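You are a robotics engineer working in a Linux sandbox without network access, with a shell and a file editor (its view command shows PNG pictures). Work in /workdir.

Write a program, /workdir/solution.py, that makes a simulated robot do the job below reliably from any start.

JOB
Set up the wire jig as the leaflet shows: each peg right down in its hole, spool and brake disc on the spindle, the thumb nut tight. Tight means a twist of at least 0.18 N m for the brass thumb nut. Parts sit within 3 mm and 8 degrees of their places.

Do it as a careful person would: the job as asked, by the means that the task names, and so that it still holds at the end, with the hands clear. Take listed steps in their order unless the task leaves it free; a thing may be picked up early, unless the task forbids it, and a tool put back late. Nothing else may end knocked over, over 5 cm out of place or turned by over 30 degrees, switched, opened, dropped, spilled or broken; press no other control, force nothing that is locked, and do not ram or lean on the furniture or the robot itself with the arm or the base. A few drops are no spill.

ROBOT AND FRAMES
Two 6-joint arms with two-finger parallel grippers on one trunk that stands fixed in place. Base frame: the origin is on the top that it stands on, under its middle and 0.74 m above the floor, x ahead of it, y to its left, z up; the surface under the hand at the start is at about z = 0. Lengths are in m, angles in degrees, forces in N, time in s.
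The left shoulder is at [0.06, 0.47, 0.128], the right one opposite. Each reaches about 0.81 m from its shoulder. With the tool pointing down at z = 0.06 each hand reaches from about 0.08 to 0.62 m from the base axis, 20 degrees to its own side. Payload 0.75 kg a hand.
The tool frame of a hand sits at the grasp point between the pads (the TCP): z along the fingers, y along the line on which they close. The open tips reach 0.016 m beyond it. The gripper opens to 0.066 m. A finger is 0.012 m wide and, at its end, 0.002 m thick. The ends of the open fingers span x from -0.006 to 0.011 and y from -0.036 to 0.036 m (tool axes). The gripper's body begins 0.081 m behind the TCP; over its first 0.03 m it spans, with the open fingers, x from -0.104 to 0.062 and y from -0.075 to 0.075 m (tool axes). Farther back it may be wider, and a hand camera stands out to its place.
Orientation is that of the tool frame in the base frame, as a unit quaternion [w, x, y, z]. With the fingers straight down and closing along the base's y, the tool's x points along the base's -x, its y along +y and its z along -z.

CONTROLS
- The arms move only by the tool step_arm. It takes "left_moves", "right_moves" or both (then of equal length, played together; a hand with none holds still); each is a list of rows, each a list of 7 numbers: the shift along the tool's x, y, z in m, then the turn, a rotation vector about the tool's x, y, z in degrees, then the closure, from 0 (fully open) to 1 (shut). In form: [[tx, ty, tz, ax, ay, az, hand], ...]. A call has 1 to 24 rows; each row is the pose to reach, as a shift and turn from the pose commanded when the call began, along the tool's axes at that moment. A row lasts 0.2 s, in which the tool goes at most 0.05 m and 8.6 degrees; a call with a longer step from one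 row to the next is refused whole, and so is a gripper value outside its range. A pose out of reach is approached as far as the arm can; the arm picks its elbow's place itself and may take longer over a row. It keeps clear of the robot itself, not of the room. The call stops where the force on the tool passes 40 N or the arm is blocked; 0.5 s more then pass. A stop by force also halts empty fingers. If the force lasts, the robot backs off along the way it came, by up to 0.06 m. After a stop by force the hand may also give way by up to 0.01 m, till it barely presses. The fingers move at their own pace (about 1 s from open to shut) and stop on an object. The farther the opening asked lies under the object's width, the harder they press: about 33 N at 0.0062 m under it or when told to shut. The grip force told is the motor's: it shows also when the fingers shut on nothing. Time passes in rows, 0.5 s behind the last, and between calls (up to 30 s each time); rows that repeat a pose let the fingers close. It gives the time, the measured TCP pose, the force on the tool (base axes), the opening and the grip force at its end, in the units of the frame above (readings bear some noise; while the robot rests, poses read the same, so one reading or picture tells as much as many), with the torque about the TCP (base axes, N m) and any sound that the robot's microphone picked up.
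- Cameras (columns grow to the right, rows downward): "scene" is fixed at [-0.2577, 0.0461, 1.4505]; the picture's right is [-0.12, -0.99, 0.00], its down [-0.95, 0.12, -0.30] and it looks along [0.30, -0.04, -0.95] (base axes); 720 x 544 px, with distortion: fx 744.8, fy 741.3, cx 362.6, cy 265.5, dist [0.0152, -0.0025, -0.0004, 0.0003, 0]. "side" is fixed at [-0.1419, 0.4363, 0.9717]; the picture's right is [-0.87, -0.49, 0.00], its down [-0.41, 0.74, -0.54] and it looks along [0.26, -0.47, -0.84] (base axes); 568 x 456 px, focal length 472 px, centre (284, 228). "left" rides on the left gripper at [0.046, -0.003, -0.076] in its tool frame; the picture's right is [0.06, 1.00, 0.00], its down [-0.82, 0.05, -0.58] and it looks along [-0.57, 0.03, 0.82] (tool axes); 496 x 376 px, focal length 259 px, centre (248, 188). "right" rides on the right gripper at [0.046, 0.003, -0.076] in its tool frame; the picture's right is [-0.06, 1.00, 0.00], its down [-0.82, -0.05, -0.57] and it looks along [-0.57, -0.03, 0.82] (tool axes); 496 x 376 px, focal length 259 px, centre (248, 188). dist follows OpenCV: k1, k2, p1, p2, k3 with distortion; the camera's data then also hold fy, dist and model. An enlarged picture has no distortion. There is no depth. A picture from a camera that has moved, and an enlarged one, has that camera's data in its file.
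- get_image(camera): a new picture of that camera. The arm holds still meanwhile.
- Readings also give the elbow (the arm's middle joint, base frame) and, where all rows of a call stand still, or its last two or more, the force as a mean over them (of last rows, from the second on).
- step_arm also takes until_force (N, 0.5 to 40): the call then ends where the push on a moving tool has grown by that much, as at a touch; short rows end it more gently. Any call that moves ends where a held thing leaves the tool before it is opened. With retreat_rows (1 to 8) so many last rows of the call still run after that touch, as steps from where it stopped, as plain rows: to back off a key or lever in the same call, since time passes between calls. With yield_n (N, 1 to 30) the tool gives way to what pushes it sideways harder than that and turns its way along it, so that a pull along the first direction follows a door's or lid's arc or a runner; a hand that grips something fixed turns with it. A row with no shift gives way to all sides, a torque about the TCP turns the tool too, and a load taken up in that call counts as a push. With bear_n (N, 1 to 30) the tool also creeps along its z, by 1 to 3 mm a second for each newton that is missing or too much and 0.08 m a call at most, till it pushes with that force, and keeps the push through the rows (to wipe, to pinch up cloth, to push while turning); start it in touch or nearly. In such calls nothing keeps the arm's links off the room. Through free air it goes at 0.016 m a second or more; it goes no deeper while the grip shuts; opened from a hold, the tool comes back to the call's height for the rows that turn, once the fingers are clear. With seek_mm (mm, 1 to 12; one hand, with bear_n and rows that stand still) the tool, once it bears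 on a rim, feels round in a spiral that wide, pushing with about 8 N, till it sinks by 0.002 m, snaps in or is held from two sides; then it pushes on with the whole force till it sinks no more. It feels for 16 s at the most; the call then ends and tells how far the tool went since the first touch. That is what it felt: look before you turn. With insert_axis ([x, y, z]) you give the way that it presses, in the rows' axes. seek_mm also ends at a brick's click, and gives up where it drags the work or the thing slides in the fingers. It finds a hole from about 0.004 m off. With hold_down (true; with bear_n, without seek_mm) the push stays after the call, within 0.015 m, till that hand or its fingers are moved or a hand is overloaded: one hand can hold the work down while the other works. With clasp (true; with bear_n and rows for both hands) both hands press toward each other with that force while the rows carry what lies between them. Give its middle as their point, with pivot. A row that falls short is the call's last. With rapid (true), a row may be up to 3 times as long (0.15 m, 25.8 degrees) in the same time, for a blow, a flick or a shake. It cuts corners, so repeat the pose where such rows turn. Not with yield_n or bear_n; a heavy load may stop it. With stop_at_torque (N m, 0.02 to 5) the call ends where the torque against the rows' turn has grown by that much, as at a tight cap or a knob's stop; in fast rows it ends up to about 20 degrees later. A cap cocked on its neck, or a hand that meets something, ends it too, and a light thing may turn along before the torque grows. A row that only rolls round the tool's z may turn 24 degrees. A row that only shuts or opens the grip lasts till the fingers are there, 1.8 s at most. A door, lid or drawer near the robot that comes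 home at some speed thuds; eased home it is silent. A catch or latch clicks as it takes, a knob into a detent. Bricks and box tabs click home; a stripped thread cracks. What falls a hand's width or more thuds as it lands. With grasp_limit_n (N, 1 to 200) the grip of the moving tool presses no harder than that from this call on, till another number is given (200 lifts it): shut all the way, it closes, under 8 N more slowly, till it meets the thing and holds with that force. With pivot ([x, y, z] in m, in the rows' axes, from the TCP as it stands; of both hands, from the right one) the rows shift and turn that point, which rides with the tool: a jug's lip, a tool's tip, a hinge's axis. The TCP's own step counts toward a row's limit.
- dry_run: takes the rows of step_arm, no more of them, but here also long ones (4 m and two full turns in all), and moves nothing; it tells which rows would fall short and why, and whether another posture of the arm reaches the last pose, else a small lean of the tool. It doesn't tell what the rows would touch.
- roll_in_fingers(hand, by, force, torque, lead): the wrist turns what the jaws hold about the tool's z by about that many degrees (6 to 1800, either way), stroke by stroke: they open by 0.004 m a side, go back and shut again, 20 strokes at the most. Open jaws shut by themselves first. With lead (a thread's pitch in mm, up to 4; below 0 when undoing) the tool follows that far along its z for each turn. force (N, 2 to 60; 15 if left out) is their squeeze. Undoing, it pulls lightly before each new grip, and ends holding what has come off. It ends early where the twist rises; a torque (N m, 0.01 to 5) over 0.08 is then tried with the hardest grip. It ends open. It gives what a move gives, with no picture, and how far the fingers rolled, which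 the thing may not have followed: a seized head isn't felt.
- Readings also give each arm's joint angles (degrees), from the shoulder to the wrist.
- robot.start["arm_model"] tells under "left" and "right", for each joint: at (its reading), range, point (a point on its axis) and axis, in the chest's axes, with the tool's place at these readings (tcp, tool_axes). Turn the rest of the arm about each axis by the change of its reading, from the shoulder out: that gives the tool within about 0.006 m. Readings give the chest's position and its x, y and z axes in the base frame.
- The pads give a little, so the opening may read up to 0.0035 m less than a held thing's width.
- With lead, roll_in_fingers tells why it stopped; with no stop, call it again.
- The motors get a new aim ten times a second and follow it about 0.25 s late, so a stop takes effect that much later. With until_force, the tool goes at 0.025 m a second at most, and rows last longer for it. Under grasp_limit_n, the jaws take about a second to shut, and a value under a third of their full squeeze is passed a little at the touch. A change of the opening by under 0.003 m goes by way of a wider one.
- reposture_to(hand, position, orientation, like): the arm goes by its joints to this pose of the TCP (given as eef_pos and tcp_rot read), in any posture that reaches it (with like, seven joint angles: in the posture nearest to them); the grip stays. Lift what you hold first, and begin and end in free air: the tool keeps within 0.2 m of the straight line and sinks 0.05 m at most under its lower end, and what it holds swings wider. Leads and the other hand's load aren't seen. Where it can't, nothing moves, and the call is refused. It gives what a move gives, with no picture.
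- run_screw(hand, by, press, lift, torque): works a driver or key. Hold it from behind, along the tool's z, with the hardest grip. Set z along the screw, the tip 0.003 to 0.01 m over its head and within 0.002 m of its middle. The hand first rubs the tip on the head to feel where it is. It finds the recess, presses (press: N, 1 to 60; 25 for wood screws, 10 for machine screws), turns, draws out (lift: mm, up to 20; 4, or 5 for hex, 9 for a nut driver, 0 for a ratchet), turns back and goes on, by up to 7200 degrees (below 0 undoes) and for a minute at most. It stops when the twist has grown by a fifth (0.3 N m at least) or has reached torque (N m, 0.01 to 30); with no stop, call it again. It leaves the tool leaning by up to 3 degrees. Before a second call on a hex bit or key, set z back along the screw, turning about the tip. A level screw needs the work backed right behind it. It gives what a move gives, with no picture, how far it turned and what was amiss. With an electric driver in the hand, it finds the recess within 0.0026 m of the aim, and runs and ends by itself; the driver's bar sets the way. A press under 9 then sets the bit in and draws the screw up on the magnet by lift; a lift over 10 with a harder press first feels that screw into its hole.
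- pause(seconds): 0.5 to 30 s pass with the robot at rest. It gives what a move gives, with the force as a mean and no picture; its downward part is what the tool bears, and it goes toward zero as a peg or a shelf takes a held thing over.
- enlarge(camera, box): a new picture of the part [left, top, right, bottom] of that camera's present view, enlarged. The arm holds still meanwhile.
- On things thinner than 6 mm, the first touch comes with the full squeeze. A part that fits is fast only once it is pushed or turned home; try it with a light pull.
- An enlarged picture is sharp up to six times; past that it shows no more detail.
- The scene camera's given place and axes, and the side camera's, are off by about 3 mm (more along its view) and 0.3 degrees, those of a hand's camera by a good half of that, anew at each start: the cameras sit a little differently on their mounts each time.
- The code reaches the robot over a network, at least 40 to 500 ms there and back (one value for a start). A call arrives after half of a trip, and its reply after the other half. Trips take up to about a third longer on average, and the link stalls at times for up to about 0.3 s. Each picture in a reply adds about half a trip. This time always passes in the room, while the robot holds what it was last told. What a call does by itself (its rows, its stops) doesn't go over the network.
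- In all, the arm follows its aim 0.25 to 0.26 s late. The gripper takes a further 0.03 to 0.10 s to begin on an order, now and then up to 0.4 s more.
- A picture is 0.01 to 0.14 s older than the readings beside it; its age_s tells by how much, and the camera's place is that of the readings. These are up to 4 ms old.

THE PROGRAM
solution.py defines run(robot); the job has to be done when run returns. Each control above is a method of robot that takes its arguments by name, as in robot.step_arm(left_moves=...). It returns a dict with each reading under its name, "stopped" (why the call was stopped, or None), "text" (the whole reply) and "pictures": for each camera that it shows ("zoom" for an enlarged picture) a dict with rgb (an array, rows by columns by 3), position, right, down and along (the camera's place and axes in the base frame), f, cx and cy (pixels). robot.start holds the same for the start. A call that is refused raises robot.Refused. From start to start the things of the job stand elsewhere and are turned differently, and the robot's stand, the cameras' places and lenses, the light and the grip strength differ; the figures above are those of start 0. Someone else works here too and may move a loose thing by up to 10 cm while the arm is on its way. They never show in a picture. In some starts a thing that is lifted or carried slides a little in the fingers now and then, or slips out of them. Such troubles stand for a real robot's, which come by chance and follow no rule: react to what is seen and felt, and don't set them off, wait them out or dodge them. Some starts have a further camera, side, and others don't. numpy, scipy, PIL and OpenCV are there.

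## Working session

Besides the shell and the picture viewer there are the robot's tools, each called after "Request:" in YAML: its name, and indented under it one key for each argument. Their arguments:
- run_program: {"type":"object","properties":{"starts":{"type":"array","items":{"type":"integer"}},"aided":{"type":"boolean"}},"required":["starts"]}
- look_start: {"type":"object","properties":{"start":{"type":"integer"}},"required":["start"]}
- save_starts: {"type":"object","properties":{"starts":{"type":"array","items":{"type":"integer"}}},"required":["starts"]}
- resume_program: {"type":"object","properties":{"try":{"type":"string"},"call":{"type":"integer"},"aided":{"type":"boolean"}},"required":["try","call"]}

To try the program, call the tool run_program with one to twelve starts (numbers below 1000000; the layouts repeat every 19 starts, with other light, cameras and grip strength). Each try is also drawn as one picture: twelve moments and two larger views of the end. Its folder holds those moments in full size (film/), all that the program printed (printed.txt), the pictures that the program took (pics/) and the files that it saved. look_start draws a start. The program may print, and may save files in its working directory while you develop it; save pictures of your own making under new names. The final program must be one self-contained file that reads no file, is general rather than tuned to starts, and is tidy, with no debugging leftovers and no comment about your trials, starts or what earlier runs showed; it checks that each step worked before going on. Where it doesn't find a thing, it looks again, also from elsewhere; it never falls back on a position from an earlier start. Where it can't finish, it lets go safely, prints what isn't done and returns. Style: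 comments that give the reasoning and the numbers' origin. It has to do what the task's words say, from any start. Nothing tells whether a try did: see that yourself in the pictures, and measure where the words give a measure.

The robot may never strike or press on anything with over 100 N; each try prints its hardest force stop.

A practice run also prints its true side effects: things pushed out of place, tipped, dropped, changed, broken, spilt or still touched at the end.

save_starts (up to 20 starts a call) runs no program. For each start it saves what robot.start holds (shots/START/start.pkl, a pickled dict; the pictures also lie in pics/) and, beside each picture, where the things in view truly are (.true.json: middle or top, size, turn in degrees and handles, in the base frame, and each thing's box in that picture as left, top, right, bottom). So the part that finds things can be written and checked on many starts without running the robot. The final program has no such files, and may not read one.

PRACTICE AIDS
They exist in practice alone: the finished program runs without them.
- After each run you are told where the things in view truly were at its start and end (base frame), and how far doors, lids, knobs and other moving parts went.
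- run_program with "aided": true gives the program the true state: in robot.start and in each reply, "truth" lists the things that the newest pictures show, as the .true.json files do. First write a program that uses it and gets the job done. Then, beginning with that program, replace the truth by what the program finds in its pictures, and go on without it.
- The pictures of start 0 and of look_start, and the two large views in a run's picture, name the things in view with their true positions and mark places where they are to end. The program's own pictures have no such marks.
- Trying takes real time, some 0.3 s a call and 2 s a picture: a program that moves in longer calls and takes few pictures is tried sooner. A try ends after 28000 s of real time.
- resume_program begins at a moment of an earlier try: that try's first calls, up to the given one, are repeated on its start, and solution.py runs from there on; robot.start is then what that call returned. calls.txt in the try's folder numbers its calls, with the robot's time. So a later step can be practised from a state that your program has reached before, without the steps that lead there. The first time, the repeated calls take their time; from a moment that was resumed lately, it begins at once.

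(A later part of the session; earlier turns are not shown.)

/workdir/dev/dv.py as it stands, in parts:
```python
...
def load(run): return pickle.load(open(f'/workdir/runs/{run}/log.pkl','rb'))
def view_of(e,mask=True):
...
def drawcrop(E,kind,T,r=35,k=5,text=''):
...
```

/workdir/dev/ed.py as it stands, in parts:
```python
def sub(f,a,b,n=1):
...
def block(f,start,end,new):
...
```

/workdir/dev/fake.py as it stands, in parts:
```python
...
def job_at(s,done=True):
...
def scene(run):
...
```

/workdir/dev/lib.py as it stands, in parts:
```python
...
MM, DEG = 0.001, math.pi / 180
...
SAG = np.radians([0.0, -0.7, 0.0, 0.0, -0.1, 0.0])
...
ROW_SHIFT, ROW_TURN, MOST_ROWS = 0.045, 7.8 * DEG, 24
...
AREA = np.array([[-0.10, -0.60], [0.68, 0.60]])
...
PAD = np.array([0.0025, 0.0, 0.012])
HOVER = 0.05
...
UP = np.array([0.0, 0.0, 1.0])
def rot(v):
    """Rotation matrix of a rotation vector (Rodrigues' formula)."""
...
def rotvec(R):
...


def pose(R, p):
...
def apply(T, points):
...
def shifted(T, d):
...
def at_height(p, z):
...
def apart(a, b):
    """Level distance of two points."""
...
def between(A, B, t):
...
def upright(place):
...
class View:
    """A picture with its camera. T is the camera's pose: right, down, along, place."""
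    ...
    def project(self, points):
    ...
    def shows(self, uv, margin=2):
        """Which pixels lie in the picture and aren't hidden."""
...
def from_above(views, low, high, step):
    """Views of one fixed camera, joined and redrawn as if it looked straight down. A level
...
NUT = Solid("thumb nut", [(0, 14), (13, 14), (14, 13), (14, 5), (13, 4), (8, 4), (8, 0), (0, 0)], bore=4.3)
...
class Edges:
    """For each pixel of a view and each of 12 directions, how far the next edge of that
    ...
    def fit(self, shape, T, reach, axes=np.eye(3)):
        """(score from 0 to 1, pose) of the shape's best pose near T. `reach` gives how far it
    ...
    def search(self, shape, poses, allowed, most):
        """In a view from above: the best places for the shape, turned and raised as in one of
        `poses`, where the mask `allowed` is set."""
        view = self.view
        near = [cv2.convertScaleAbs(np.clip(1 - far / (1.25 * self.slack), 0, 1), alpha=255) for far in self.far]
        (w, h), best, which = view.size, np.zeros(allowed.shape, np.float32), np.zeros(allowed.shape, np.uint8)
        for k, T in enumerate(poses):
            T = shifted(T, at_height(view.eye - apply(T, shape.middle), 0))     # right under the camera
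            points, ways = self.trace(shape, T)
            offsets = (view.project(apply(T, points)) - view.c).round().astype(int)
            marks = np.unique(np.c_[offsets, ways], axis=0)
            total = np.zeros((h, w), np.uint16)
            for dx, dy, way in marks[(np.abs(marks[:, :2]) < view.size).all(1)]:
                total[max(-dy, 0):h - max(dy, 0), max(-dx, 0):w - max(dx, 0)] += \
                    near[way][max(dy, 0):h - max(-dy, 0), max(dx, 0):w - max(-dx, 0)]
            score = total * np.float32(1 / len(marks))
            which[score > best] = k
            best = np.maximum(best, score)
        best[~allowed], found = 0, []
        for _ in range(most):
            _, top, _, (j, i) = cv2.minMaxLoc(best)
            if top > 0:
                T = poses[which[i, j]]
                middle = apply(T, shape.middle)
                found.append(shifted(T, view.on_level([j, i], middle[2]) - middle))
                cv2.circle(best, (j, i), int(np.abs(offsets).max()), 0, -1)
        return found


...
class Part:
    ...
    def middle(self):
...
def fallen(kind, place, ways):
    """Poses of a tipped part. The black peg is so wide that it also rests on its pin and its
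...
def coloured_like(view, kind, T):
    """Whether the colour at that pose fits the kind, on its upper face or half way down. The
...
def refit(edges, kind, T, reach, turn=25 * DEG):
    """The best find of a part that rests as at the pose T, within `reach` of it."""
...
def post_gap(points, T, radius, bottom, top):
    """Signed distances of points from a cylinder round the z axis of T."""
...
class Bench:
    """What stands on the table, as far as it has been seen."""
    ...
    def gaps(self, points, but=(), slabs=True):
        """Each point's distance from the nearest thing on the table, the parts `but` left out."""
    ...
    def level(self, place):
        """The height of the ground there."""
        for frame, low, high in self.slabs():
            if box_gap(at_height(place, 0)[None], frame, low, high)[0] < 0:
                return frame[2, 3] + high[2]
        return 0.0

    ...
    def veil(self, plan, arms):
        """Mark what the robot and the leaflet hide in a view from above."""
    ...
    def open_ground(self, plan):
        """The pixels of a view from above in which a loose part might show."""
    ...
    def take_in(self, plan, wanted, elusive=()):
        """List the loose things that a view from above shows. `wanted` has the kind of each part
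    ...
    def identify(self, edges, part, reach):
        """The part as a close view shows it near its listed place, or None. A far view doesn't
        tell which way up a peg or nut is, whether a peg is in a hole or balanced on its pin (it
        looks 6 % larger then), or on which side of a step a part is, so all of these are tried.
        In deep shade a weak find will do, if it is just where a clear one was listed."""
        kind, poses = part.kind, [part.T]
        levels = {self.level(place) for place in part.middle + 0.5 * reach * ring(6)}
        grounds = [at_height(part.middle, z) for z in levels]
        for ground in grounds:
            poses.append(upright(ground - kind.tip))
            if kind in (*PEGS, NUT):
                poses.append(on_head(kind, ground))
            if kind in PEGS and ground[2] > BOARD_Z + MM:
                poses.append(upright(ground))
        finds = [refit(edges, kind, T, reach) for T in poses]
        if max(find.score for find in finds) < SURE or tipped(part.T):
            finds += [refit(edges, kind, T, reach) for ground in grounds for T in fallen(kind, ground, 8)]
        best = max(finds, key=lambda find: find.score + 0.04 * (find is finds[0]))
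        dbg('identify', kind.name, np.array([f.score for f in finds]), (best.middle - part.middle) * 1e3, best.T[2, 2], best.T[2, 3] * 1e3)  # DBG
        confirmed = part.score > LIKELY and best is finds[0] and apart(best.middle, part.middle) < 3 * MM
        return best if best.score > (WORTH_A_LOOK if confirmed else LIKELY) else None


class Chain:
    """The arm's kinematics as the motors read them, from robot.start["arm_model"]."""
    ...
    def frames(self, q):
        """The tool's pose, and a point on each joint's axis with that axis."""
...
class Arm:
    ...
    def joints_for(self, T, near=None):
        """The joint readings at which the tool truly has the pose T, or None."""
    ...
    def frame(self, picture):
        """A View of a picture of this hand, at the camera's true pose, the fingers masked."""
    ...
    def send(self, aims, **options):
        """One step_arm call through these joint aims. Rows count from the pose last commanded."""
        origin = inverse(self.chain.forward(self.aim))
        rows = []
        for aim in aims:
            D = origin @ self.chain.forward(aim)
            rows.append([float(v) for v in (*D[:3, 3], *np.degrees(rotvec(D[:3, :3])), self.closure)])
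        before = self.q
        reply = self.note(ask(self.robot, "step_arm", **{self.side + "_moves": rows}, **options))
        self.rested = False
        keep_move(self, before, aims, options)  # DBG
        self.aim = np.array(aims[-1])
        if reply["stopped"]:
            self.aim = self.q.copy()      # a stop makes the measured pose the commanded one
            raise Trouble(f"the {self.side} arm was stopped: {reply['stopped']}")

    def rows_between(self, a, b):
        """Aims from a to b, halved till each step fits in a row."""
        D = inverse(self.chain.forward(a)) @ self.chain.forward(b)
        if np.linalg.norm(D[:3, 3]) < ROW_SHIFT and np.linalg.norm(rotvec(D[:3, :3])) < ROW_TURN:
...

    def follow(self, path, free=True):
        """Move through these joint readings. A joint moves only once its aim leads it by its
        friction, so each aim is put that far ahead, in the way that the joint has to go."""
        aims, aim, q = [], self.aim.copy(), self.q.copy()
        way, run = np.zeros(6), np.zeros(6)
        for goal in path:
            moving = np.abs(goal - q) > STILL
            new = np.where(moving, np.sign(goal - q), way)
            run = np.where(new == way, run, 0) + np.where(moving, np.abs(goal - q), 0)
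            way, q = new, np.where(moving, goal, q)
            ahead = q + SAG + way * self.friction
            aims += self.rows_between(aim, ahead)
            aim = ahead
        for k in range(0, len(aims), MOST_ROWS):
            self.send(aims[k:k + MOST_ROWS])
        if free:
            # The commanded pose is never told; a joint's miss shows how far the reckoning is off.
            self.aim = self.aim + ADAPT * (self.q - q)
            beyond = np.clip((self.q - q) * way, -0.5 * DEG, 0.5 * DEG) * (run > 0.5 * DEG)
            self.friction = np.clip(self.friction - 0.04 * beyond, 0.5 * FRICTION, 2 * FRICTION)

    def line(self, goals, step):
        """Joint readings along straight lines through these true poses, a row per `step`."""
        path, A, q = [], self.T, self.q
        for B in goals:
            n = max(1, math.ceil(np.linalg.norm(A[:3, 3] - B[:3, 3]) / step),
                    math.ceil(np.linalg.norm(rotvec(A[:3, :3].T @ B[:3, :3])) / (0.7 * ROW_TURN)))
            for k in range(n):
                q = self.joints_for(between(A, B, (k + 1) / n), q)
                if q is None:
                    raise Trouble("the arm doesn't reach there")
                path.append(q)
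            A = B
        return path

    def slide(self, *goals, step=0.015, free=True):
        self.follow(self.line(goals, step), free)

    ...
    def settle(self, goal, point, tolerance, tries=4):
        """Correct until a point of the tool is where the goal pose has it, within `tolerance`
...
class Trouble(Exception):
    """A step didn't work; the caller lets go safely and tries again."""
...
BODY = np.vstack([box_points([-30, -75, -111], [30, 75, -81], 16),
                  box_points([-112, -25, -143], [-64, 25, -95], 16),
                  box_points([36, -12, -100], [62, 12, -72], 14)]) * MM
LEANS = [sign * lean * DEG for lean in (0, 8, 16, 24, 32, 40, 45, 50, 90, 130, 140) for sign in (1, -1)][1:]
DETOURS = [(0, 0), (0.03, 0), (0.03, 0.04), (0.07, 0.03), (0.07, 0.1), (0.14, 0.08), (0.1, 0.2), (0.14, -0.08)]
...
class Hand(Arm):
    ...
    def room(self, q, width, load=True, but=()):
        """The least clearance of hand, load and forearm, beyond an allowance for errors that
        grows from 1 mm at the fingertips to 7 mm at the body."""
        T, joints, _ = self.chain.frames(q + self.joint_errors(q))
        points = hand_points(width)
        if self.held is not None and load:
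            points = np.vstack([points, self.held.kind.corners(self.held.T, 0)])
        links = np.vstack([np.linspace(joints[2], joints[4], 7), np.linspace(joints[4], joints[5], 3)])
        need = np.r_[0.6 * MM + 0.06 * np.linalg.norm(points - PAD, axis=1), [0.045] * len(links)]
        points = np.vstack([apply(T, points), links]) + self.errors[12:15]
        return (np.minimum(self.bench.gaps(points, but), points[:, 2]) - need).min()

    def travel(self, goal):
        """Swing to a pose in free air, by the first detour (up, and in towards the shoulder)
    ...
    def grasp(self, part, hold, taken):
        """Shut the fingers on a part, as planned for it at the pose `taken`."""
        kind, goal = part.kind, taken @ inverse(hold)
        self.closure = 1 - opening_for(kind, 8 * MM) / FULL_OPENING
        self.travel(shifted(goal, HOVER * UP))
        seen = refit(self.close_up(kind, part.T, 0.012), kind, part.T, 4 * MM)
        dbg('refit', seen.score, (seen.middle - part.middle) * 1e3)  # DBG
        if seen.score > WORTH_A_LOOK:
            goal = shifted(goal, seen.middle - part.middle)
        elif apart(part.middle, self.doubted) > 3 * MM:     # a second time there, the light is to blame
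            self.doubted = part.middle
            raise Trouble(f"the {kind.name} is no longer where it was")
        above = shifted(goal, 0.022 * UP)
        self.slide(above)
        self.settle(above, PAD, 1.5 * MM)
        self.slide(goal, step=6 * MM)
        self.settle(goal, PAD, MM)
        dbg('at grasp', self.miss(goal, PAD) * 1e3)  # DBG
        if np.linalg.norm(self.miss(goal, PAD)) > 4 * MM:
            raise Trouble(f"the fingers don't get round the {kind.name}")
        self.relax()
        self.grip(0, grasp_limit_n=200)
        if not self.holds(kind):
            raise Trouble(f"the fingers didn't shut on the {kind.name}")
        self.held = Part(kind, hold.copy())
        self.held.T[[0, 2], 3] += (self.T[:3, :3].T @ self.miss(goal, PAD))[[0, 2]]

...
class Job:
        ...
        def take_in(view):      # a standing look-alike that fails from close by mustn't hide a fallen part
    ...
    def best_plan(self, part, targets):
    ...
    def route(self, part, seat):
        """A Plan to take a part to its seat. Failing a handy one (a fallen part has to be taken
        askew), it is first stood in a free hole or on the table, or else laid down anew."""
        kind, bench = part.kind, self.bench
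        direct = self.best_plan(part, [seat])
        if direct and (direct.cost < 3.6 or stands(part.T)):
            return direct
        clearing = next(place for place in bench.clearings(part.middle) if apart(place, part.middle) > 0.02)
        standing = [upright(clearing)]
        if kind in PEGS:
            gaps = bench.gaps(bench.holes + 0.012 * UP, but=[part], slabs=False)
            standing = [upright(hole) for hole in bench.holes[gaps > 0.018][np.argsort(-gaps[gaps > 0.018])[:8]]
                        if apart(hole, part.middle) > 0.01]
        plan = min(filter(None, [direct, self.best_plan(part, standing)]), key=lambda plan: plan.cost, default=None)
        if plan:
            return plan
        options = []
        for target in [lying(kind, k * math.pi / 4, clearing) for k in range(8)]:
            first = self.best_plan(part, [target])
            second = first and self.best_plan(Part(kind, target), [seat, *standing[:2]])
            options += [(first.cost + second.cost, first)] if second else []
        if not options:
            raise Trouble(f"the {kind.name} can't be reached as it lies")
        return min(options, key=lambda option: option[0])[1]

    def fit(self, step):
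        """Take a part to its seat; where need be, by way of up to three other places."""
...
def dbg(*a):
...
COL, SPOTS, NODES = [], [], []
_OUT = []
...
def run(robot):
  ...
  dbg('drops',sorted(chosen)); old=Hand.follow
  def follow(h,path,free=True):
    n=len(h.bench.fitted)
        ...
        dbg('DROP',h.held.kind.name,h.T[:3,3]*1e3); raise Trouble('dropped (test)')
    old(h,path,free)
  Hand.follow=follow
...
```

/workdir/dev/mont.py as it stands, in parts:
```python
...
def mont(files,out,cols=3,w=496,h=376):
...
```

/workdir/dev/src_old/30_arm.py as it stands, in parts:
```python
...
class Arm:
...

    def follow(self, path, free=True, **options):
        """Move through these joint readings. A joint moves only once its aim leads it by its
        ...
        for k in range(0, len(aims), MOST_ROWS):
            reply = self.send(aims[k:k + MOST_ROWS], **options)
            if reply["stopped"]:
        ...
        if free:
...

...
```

View /tmp/m.png

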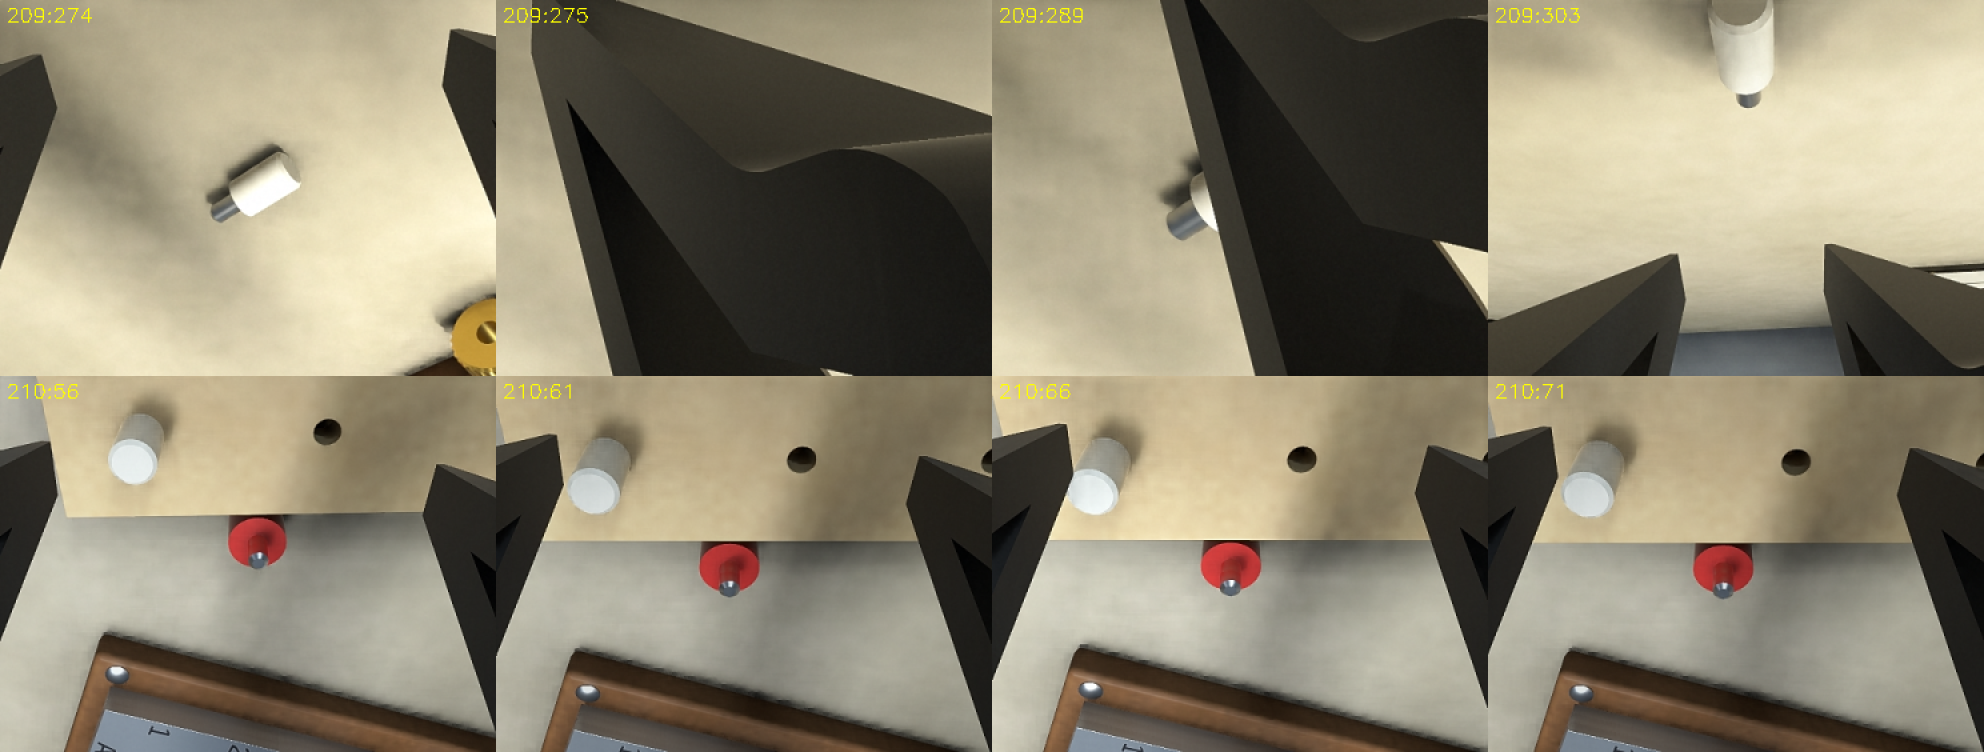

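```bash
cd /workdir/dev; cat > b4.py <<'E'
from dv import *
import glob,os
L=[e for e in load('025_start209') if e['kind']=='move']
n=0
for e in L:
    if 1105<e['r']['time']<1172:
        print('%.1f'%e['r']['time'],e['tag'],len(e['aims']),'q',(e['q']/DEG).round(),'aim',(e['aims'][-1]/DEG).round(), e['r']['text'].split('\n')[0][:330] if np.abs(e['aims'][-1]-e['q']).max()>6*DEG else '')
print(L[-1]['r'].keys())
S=pickle.load(open('/workdir/shots/0/start.pkl','rb')); print(np.degrees(Chain(S,'right').limits))
for d in sorted(glob.glob('/workdir/runs/0[12][9035]_*')):
    run=os.path.basename(d)
    if run[:3] not in('019','020','023','025'): continue
    M=[e for e in load(run) if e['kind']=='move' and not e['r']['stopped']]
    E=np.array([np.abs(e['aims'][-1]-e['q'])[:5].max()/DEG for e in M]); q=np.array([e['q'] for e in M])/DEG
    print(run,'max miss %.1f'%E.max(),'n>4:',(E>4).sum(),'J3max %.0f'%q[:,2].max(),set(e['r']['text'].split('\n')[0][:60] for e,x in zip(M,E) if x>4))
E
python3 b4.py 2>&1 | cut -c1-520
```

```text
1110.9 locate 11 q [ 58. -33. 151.   1.  62.   6.] aim [ 60. -33. 151.   1.  61.   7.] 
1116.4 pick 24 q [ 76. -26. 152. -18.  64.  56.] aim [107. -11. 154. -51.  67. 144.] time: 1116.4
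1120.2 pick 9 q [ 66. -22. 150. -11.  70.  30.] aim [ 76. -26. 152. -18.  64.  57.] time: 1120.2
1121.7 pick 2 q [ 66. -22. 150. -11.  70.  30.] aim [ 76. -26. 152. -18.  64.  57.] time: 1121.7
1122.7 pick 7 q [ 65. -22. 150. -11.  70.  28.] aim [ 66. -26. 147. -10.  74.  29.] 
1123.7 pick 4 q [ 65. -22. 150. -11.  70.  28.] aim [ 66. -30. 143. -10.  83.  27.] time: 1123.7
1126.9 verify 12 q [  2. -36. 125.  -0.  90.   5.] aim [ -0. -37. 119.   1.  96.   3.] time: 1126.9
1131.2 verify 17 q [81. 18. 94.  3. 57.  0.] aim [81. 17. 94.  3. 56.  0.] 
1136.8 verify 12 q [90. 27. 79. -6. 68. 67.] aim [90. 27. 79. -6. 68. 67.] 
1144.0 verify 20 q [ -3. -36. 120.   4.  94.  -3.] aim [ -3. -37. 120.   4.  94.  -3.] 
1145.2 verify 2 q [  1. -36. 123.   0.  93.   4.] aim [ -0. -37. 119.   1.  96.   3.] 
1162.4 locate 11 q [ 58. -31. 152.   2.  59.   6.] aim [ 60. -33. 151.   1.  61.   7.] 
1167.2 pick 24 q [ 69. -25. 154. -11.  59.  37.] aim [107. -12. 154. -51.  67. 144.] time: 1167.2
1170.3 pick 19 q [ 67. -24. 154.  -9.  61.  30.] aim [107.  -4. 155. -55.  62. 152.] time: 1170.3
1171.5 pick 20 q [ 63. -22. 152.  -7.  64.  20.] aim [107.  -4. 155. -55.  62. 152.] time: 1171.5
dict_keys(['stopped', 'text', 'time', 'left_eef_pos', 'left_tcp_rot', 'left_contact_force', 'left_ft_torque', 'left_grip_width', 'left_finger_force', 'left_joint angles', 'left_elbow', 'right_eef_pos', 'right_tcp_rot', 'right_contact_force', 'right_ft_torque', 'right_grip_width', 'right_finger_force', 'right_joint angles', 'right_elbow', "left joints allow a turn about the tool's z of", 'chest position', 'chest axes'])
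[[-175.  175.]
 [-104.   70.]
 [   2.  178.]
 [-175.  175.]
 [-105.  126.]
 [-175.  175.]]
019_start5 max miss 2.3 n>4: 0 J3max 139 set()
019_start54 max miss 2.2 n>4: 0 J3max 154 set()
019_start7 max miss 2.0 n>4: 0 J3max 154 set()
019_start9 max miss 2.3 n>4: 0 J3max 150 set()
020_start191 max miss 2.3 n>4: 0 J3max 156 set()
020_start192 max miss 2.7 n>4: 0 J3max 150 set()
020_start193 max miss 2.4 n>4: 0 J3max 156 set()
020_start194 max miss 2.5 n>4: 0 J3max 150 set()
020_start196 max miss 2.0 n>4: 0 J3max 147 set()
020_start198 max miss 2.2 n>4: 0 J3max 144 set()
020_start200 max miss 2.1 n>4: 0 J3max 146 set()
020_start201 max miss 2.2 n>4: 0 J3max 151 set()
020_start202 max miss 2.0 n>4: 0 J3max 149 set()
020_start203 max miss 2.5 n>4: 0 J3max 148 set()
020_start204 max miss 2.5 n>4: 0 J3max 153 set()
020_start205 max miss 2.4 n>4: 0 J3max 127 set()
023_start207 max miss 2.8 n>4: 0 J3max 143 set()
023_start208 max miss 2.3 n>4: 0 J3max 142 set()
023_start209 max miss 2.3 n>4: 0 J3max 153 set()
023_start210 max miss 2.3 n>4: 0 J3max 156 set()
023_start211 max miss 2.5 n>4: 0 J3max 150 set()
023_start213 max miss 2.8 n>4: 0 J3max 149 set()
023_start214 max miss 2.4 n>4: 0 J3max 139 set()
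023_start215 max miss 2.8 n>4: 0 J3max 147 set()
025_start208 max miss 2.4 n>4: 0 J3max 142 set()
025_start209 max miss 51.4 n>4: 36 J3max 156 {'time: 1246.5', 'time: 1172.6', 'time: 1240.1', 'time: 1121.7', 'time: 1308.4', 'time: 1173.7', 'time: 1171.5', 'time: 1167.2', 'time: 1243.9', 'time: 1176.7', 'time: 1179.7', 'time: 1116.4', 'time: 1249.6', 'time: 1300.7', 'time: 1174.7', 'time: 1177.7', 'time: 1122.7', 'time: 1241.3', 'time: 1170.3', 'time: 1120.2', 'time: 1245.3', 'time: 1248.0', 'time: 1175.7', 'time: 1123.7', 'time: 1315.2', 'time: 1311.0', 'time: 1313.6', 'time: 1306.0', 'time: 1309.7', 'time: 117
025_start210 max miss 2.3 n>4: 0 J3max 156 set()
025_start214 max miss 2.5 n>4: 0 J3max 139 set()
025_start215 max miss 2.3 n>4: 0 J3max 150 set()
025_start216 max miss 2.2 n>4: 0 J3max 155 set()
```

```bash
cd /workdir/dev; cat > b5.py <<'E'
from dv import *
L=[e for e in load('025_start209') if e['kind']=='move']
for e in L:
    if round(e['r']['time'],1) in (1116.4,1120.2,1123.7,1126.9):
        print('\n'.join(l[:400] for l in e['r']['text'].split('\n') if not l.startswith(('left','chest')))); print('--')
E
python3 b5.py | head -40; sed -n '/== white peg 0 1016/,/== white peg 1/p' ../runs/025_start209/dbg.txt | grep "^plan" | tail -3
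```

```text
time: 1116.4
right_eef_pos: [0.1469, -0.3532, 0.0559]
right_tcp_rot: [0.089, -0.25, 0.954, -0.136]
right_contact_force: [2.8, 0.2, 1.9]
right_ft_torque: [0.13, 0.08, 0.08]
right_grip_width: 0.0281
right_finger_force: 0.2
right_joint angles: [76.2, -25.6, 0.0, 152.3, -18.3, 63.7, 56.4]
right_elbow: [0.0419, -0.544, 0.4239]
right hand out of reach, approached as far as the arm can: row 10 (row 10: the arm would meet the robot's body; short by 0.002 m and 3.0 degrees)
right joints allow a turn about the tool's z of: [10.0, -70.0]
--
time: 1120.2
right_eef_pos: [0.1427, -0.3732, 0.0572]
right_tcp_rot: [-0.037, -0.344, 0.924, -0.166]
right_contact_force: [-2.1, -4.6, -1.6]
right_ft_torque: [0.11, -0.11, -0.03]
right_grip_width: 0.0281
right_finger_force: 0.1
right_joint angles: [65.7, -22.4, 0.0, 149.9, -10.9, 69.6, 30.2]
right_elbow: [0.0359, -0.5239, 0.4281]
right hand out of reach, approached as far as the arm can: row 6 (row 6: the arm would meet the robot's body; short by 0.004 m and 5.0 degrees)
right joints allow a turn about the tool's z of: [0.0, -20.0]
--
time: 1123.7
right_eef_pos: [0.1423, -0.3751, 0.0576]
right_tcp_rot: [-0.049, -0.35, 0.92, -0.17]
right_contact_force: [-2.3, -3.4, -2.2]
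right_ft_torque: [0.12, -0.11, -0.03]
right_grip_width: 0.0399
right_finger_force: 0.1
right_joint angles: [65.1, -21.7, 0.0, 149.5, -10.6, 70.5, 28.5]
right_elbow: [0.037, -0.5198, 0.4289]
right hand out of reach, approached as far as the arm can: row 1 (row 1: the arm would meet the robot's body; short by 0.004 m and 1.0 degrees)
right joints allow a turn about the tool's z of: [0.0, -20.0]
--
time: 1126.9
right_eef_pos: [0.2335, -0.4654, 0.2088]
right_tcp_rot: [0.0, 0.028, 1.0, -0.002]
right_contact_force: [0.6, 1.0, -5.1]
plan right white peg 3.50 -40.00
plan left white peg 9.00 None
plan right white peg 3.05 -40.00
```

```bash
cd /workdir/dev; cat > b6.py <<'E'
from dv import *
import glob,os
def seg(P,a,b):
    t=np.clip((P-a)@(b-a)/((b-a)@(b-a)),0,1); return np.linalg.norm(P-a-t[:,None]*(b-a),axis=1)
def meas(C,q):
    T,j,_=C.frames(q); P=apply(T,BODY); s=C.shoulder
    ax=np.linspace(j[4],T[:3,3],12)
    d=seg(P,at_height(s,0),s+.03*UP); k=d.argmin()
    return np.array([d.min(),seg(P,j[1],j[2]).min(),seg(ax,at_height(s,0),s+.03*UP).min(),seg(ax,j[1],j[2]).min(),*BODY[k],P[k,2]])*1e3
S=pickle.load(open('/workdir/shots/0/start.pkl','rb')); C={s:Chain(S,s) for s in('left','right')}
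ok=[]
for d in sorted(glob.glob('/workdir/runs/0[12][9035]_*')):
    run=os.path.basename(d)
    if run[:3] not in('019','020','023','025'): continue
    M=[e for e in load(run) if e['kind']=='move']
    for e in M:
        if 'out of reach' in e['r']['text']:
            t=e['r']['text']; print(run,e['r']['time'],meas(C[e['side']],e['q']).round(),t[t.index('can:')+4:][:70].split('\n')[0])
        elif e['q'][2]>135*DEG and run!='025_start209': ok.append(meas(C[e['side']],e['q']))
ok=np.array(ok); print(len(ok)); 
for k in range(4): print(k,ok[np.argsort(ok[:,k])[:4]].round())
E
python3 b6.py | awk 'NR%3==1 || NR>36' | cut -c1-200
```

```text
025_start209 1116.4 [ 94.  94. 146. 150.  62. -12. -72. 121.]  row 10 (row 10: the arm would meet the robot's body; short by 0.002 m
025_start209 1123.7 [ 84.  85. 126. 140.  62. -12. -72. 141.]  row 1 (row 1: the arm would meet the robot's body; short by 0.004 m a
025_start209 1171.5 [ 80.  80. 125. 142.  62. -12. -72. 125.]  row 2 (row 2: the arm would meet the robot's body; short by 0.004 m a
025_start209 1174.7 [ 80.  80. 126. 142.  62. -12. -72. 125.]  row 1 (row 1: the arm would meet the robot's body; short by 0.007 m a
025_start209 1177.7 [ 81.  81. 126. 142.  62. -12. -72. 125.]  row 1 (row 1: the arm would meet the robot's body; short by 0.007 m a
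025_start209 1180.7 [ 81.  81. 127. 143.  62. -12. -72. 125.]  row 1 (row 1: the arm would meet the robot's body; short by 0.008 m a
025_start209 1236.8 [  98.   99.  173.  171.   15.  -75. -111.  104.]  row 1 (row 1: the arm would meet the robot's body; short by 0.004 m a
025_start209 1240.1 [  98.   99.  172.  171.   15.  -75. -111.  104.]  row 2 (row 2: the arm would meet the robot's body; short by 0.005 m a
025_start209 1243.9 [  95.   95.  169.  169.   15.  -75. -111.  111.]  row 2 (row 2: the arm would meet the robot's body; short by 0.003 m a
025_start209 1301.7 [  98.   98.  172.  172.   15.  -75. -111.  109.]  row 1 (row 1: the arm would meet the robot's body; short by 0.005 m a
025_start209 1304.8 [  98.   98.  172.  171.   15.  -75. -111.  108.]  row 1 (row 1: the arm would meet the robot's body; short by 0.005 m a
025_start209 1308.4 [  95.   95.  169.  169.   15.  -75. -111.  112.]  row 2 (row 2: the arm would meet the robot's body; short by 0.003 m a
853
0 [[ 76.  82. 151. 152.  30. -75. -81. 159.]
 [ 78.  84. 151. 151.  30.  75. -81. 159.]
 [ 85.  90. 164. 165. -30. -75. -81. 158.]
 [ 85.  93. 148. 150.  62.  12. -72. 165.]]
1 [[ 76.  82. 151. 152.  30. -75. -81. 159.]
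 [ 78.  84. 151. 151.  30.  75. -81. 159.]
 [ 85.  90. 164. 165. -30. -75. -81. 158.]
 [ 86.  91. 167. 168. -30.  75. -81. 157.]]
2 [[ 85.  93. 148. 150.  62.  12. -72. 165.]
 [ 86.  92. 149. 150.  62.  12. -72. 160.]
 [ 87.  94. 149. 150.  62.   0. -72. 165.]
 [ 88.  94. 150. 151.  62.   0. -72. 162.]]
3 [[ 85.  93. 148. 150.  62.  12. -72. 165.]
 [ 87.  94. 149. 150.  62.   0. -72. 165.]
 [ 86.  92. 149. 150.  62.  12. -72. 160.]
 [ 88.  94. 150. 151.  62.   0. -72. 162.]]
```

```bash
cd /workdir/dev; cat > b7.py <<'E'
from fake import *
run='025_start209'; J,B,th=scene(run) if 0 else job_at(0)
l=[l for l in open(f'/workdir/runs/{run}/dbg.txt') if l.startswith('anchor')][-1]
n=[float(v) for v in re.findall(r'-?\d+\.?\d*',l)]; B.jig=pose(rot([0,0,n[-1]*DEG]),np.array(n[-4:-1])*MM)
L=[e for e in load(run) if e['kind'] in('pic','scene')]
ks=[k for k,e in enumerate(L) if e['kind']=='scene' and 130<k<149]; print(ks)
plan=from_above([View(L[k]['pic']) for k in ks],*AREA,.7*MM); E=Edges(plan,1.0); ims=[]
def test(E):
    P=E.search(NUT,fallen(NUT,np.zeros(3),24),B.open_ground(E.view),14); print([(T[:2,3]*1e3).round() for T in P])
    f=[refit(E,NUT,T,.008,15*DEG) for T in fallen(NUT,[.15,-.2,0],12)]; print(np.array([p.score for p in f]),COL)
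    f=[E.fit(NUT,T,[.008,.008,0,0,0,15*DEG]) for T in fallen(NUT,[.15,-.2,0],12)]; print(np.array([p[0] for p in f]))
    s,T=max(f,key=lambda p:p[0]); print(coloured_like(E.view,NUT,T),COL); ims.append(drawcrop(E,NUT,T,45,5,'%.2f'%s))
test(E)
S=[k for k,e in enumerate(L) if e['kind']=='pic' and e['tag']=='search' and 148<k<175]; print(S)
for i in range(0,len(S),4):
    vs=[view_of(L[k]) for k in S[i:i+4]]; p=from_above(vs,np.array([0,-.35]),np.array([.3,-.05]),.7*MM)
    if p.shows(p.project([.15,-.2,0])): test(Edges(p,1.0))
mont(ims,'/tmp/m.png',4)
E
python3 b7.py
```

```text
leaflet 0.71 [0.23, 0.23, 0.34, 0.65]Traceback (most recent call last):
  File "/workdir/dev/b7.py", line 3, in <module>
    l=[l for l in open(f'/workdir/runs/{run}/dbg.txt') if l.startswith('anchor')][-1]
      ~~~~~~~~~~~~~~~~~~~~~~~~~~~~~~~~~~~~~~~~~~~~~~~~~~~~~~~~~~~~~~~~~~~~~~~~~~~^^^^
IndexError: list index out of range
```

View /tmp/m.png

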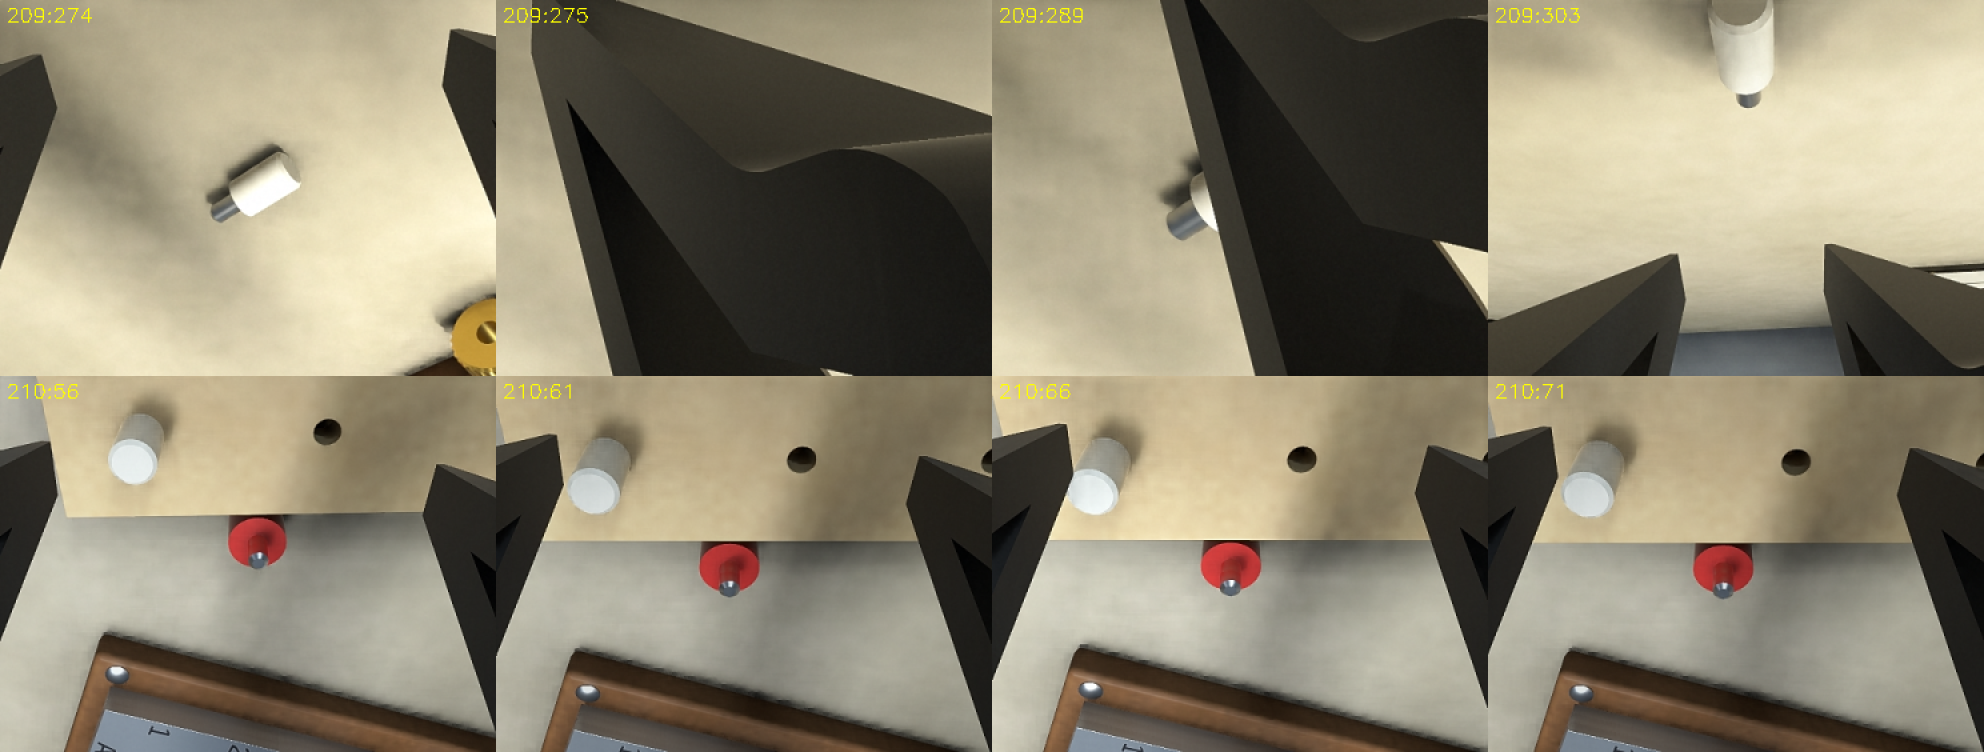

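```bash
cd /workdir/dev; sed -i "s/^run='025_start209'.*/run='025_start209'; J,B,th=scene(run)/; /startswith('anchor')/d; /^n=\[float/d" b7.py; head -14 ../runs/025_start209/dbg.txt | cut -c1-150; python3 b7.py
```

```text
drops [2, 6, 11]
leaflet 0.79 [0.25, 0.26, 0.31, 0.74]
leaflet 0.63 [0.25, 0.26, 0.37, 0.64]
jig 25 1.930773 1.2357681 [178.81 -18.32  26.  ] -89.53
panel 0.88
pattern {2: 'r', 6: 'w', 8: 'w', 10: 'r', 12: 'w', 14: 'r', 16: 'b', 18: 'b', 22: 'w'} [178.81 -18.32  26.  ]
block 1.29 [125.57 243.24  21.  ]
block 0.50 [168.87  -5.56  21.  ]
block 0.48 [ 195.35 -110.93   21.  ]
block 0.47 [498.03 470.46  21.  ]
loose spo0.73(22,-223,1) bla0.72(151,178,1) whi0.72(60,218,1) red0.72(105,198,1) bla0.72(146,289,1) thu0.71(128,-255,1) whi0.70(126,244,1) red0.70(192
sight 25 [13.9   3.16  3.25] [-0.01 -0.04  0.03]
sight 22 [-2.36  2.24 -0.18] [-0.03  0.01  0.06]
sight 18 [ 1.24  1.96 -0.64] [ 0.   -0.03 -0.15]
leaflet 0.71 [0.23, 0.23, 0.34, 0.65]
[136, 137, 138, 139, 140, 141, 142, 143]
[array([ 548., -227.]), array([ 450., -225.]), array([ -40., -576.]), array([124.,  67.]), array([375., 124.]), array([360.,  32.]), array([245.,  68.]), array([ 392., -230.]), array([179.,  67.]), array([ 466., -225.]), array([356., 169.]), array([358.,  74.]), array([109.,  66.]), array([ 16., -26.])]
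[0.21 0.16 0.16 0.06 0.3  0.15 0.23 0.17 0.23 0.44 0.16 0.  ] [np.float32(187.79224), np.float32(169.96701), np.float32(144.84387), np.float32(0.7693702)]
[0.21 0.16 0.16 0.06 0.3  0.15 0.23 0.17 0.23 0.44 0.16 0.17]
True [np.float32(244.41458), np.float32(224.71515), np.float32(169.28172), np.float32(1.0162994)]
[]
```

View /tmp/m.png

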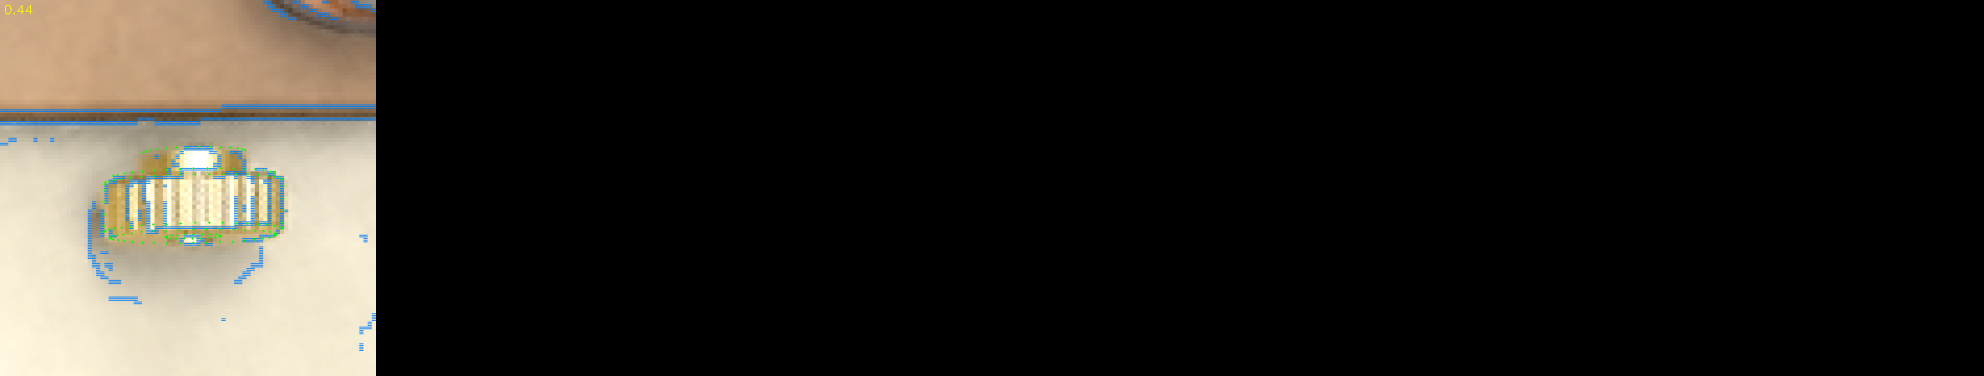

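```bash
cd /workdir/dev; cp lib.py /tmp/lib_old.py; python3 - <<'E'
from ed import *
sub('23_edges.py','''            total = np.zeros((h, w), np.uint16)
            for dx, dy, way in marks[(np.abs(marks[:, :2]) < view.size).all(1)]:
                total[max(-dy, 0):h - max(dy, 0), max(-dx, 0):w - max(dx, 0)] += \\
                    near[way][max(dy, 0):h - max(-dy, 0), max(dx, 0):w - max(-dx, 0)]
            score = total * np.float32(1 / len(marks))
''','''            # Edges along the shape and across it are summed apart, and both must be there.
            across = (marks[:, 2] - np.bincount(marks[:, 2]).argmax() + 3) % 12 // 6
            total = np.zeros((2, h, w), np.uint16)
            for (dx, dy, way), group in zip(marks, across):
                total[group, max(-dy, 0):h - max(dy, 0), max(-dx, 0):w - max(dx, 0)] += \\
                    near[way][max(dy, 0):h - max(-dy, 0), max(dx, 0):w - max(-dx, 0)]
            score = total.prod(0, dtype=np.float32) / np.float32(np.bincount(across).prod())
''')
sub('27_bench.py','return frame[2, 3] + high[2]','return round(frame[2, 3] + high[2], 3)')
sub('27_bench.py','''        best = max(finds, key=lambda find: find.score + 0.04 * (find is finds[0]))
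''','''        for find in finds:
            find.score *= not any(map(find.overlaps, self.fitted))
        best = max(finds, key=lambda find: find.score + 0.04 * (find is finds[0]))
''')
sub('30_arm.py','''            raise Trouble(f"the {self.side} arm was stopped: {reply['stopped']}")
''','''            raise Trouble(f"the {self.side} arm was stopped: {reply['stopped']}")
        if "out of reach" in reply["text"]:
            self.aim = self.q + SAG       # the last pose that it could reach is the commanded one
            raise Trouble(f"the {self.side} arm fell short")
''')
sub('30_arm.py','def follow(self, path, free=True):','def follow(self, path, free=True, **options):')
sub('30_arm.py','self.send(aims[k:k + MOST_ROWS])','self.send(aims[k:k + MOST_ROWS], **options)')
sub('30_arm.py','''    def slide(self, *goals, step=0.015, free=True):
        self.follow(self.line(goals, step), free)''','''    def slide(self, goal, step=0.015, **options):
        self.follow(self.line(goal, step), **options)''')
block('30_arm.py','    def line(','    def slide(','''    def line(self, goal, step):
        """Joint readings along the straight line to a true pose, a row per `step`."""
        here, path = self.T, [self.q]
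        n = math.ceil(max(np.linalg.norm(here[:3, 3] - goal[:3, 3]) / step,
                          np.linalg.norm(rotvec(here[:3, :3].T @ goal[:3, :3])) / (0.7 * ROW_TURN), 1))
        for k in range(1, n + 1):
            path.append(self.joints_for(between(here, goal, k / n), path[-1]))
            if path[-1] is None:
                raise Trouble("the arm doesn't reach there")
        return path[1:]

''')
sub('40_hand.py','''        points = np.vstack([apply(T, points), links]) + self.errors[12:15]
        return (np.minimum(self.bench.gaps(points, but), points[:, 2]) - need).min()''','''        # The robot itself halts a hand that comes within 95 mm of the axis of the arm's drum.
        drum = post_gap(apply(T, points), upright(at_height(self.chain.shoulder, 0)), 0.1, 0, 0.152)
        points = np.vstack([apply(T, points), links]) + self.errors[12:15]
        return min((np.minimum(self.bench.gaps(points, but), points[:, 2]) - need).min(), drum.min())''')
sub('40_hand.py','''        self.travel(shifted(goal, HOVER * UP))
        seen = refit(''','''        self.travel(shifted(goal, HOVER * UP))
        self.slide(shifted(goal, 0.022 * UP))
        seen = refit(''')
sub('40_hand.py','''        above = shifted(goal, 0.022 * UP)
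        self.slide(above)
        self.settle(above, PAD, 1.5 * MM)
        self.slide(goal, step=6 * MM)
''','''        self.settle(shifted(goal, 0.022 * UP), PAD, 1.5 * MM)
        self.slide(goal, step=5 * MM, until_force=18)
''')
sub('40_hand.py',"(0, 8, 16, 24, 32, 40, 45, 50, 90, 130, 140) for sign in (1, -1)][1:]","(0, 8, 16, 24, 32, 40, 45, 50, 90, 130, 140, 180) for sign in (1, -1)][1:-1]")
sub('50_job.py','''        if not options:
            raise Trouble(f"the {kind.name} can't be reached as it lies")
        return min(options, key=lambda option: option[0])[1]
''','''        if options:
            return min(options, key=lambda option: option[0])[1]
        place = at_height(part.middle, bench.level(part.middle))
        plan = self.best_plan(part, [shifted(part.T, clearing - place)])
        if plan is None:
            raise Trouble(f"the {kind.name} can't be reached as it lies")
        return plan
''')
E
sed -i 's/def follow(h,path,free=True):/def follow(h,path,free=True,**o):/; s/^    old(h,path,free)/    old(h,path,free,**o)/' x_drop.py; ./build.sh x_drop.py; grep -n "\.slide(" src/*.py | grep -v "self.slide(s\|self.slide(self.tool_for\|self.slide(goal" ; python3 b7.py
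cat > b8.py <<'E'
import sys; sys.path.insert(0,'/tmp')
from fake import *
import lib_old,time
lib._OUT.append(open('/dev/null','w')); lib_old._OUT.append(open('/dev/null','w'))
for run in sys.argv[1:]:
    J,B,th=scene(run); L=[e for e in load(run) if e['kind'] in('pic','scene')]
    groups=[]
    for k,e in enumerate(L):
        if e['kind']=='scene' and e['camera']=='scene':
            if groups and groups[-1][-1]==k-1 and len(groups[-1])<9: groups[-1].append(k)
            else: groups.append([k])
    for g in [g for g in groups if len(g)>4][:3]:
        res=[]
        for m in (lib_old,lib):
            b=m.Bench([[.06,.47,.128],[.06,-.47,.128]]); b.jig,b.leaflet=B.jig,B.leaflet
            vs=[m.View(L[k]['pic']) for k in g]; vs=[v for v in vs if abs(v.f[0]/vs[0].f[0]-1)<.05]
            plan=b.veil(m.from_above(vs,*AREA,.7*MM),[]); t=time.time()
            b.take_in(plan,[m.BLACK]*2+[m.RED]*3+[m.WHITE]*4+[m.SPOOL,m.DISC,m.NUT]); res.append((b.loose,time.time()-t,b.block))
        f=lambda p:f'{p.kind.name[:3]}{p.score:.2f}({p.middle[0]*1e3:.0f},{p.middle[1]*1e3:.0f},{p.T[2,2]:.0f})'
        only=lambda A,C:[f(p) for p in A if not any(p.kind.name==q.kind.name and apart(p.middle,q.middle)<.004 for q in C)]
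        print(run,g[0],'%.1f %.1f'%(res[0][1],res[1][1]),len(res[1][0]),'old only',only(res[0][0],res[1][0]),'new only',only(res[1][0],res[0][0]),'' if (res[0][2] is None)==(res[1][2] is None) else 'BLOCK',flush=True)
E
python3 b8.py 020_start191 020_start192 020_start194 020_start198 020_start200 020_start201 020_start202 020_start203 020_start204 020_start205 023_start207 023_start209 023_start210 > /tmp/o1 & python3 b8.py 025_start208 025_start209 025_start210 025_start214 025_start215 025_start216 023_start211 023_start213 > /tmp/o2; wait; cat /tmp/o1 /tmp/o2
```

```text
leaflet 0.71 [0.23, 0.23, 0.34, 0.65]
[136, 137, 138, 139, 140, 141, 142, 143]
[array([ 390., -462.]), array([ 548., -227.]), array([ 150., -210.]), array([527., 104.]), array([103.,  66.]), array([ 452., -135.]), array([470., -84.]), array([245.,  68.]), array([ 385., -230.]), array([ 368., -527.]), array([  70., -522.]), array([ 584., -143.]), array([  34., -497.]), array([567.,  96.])]
[0.21 0.16 0.16 0.06 0.3  0.15 0.23 0.17 0.23 0.44 0.16 0.  ] [np.float32(187.79224), np.float32(169.96701), np.float32(144.84387), np.float32(0.7693702)]
[0.21 0.16 0.16 0.06 0.3  0.15 0.23 0.17 0.23 0.44 0.16 0.17]
True [np.float32(244.41458), np.float32(224.71515), np.float32(169.28172), np.float32(1.0162994)]
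[]
Still running in the background as job /tmp/bash_jobs.1000/8e01558a1d29 (pid 7691).
```

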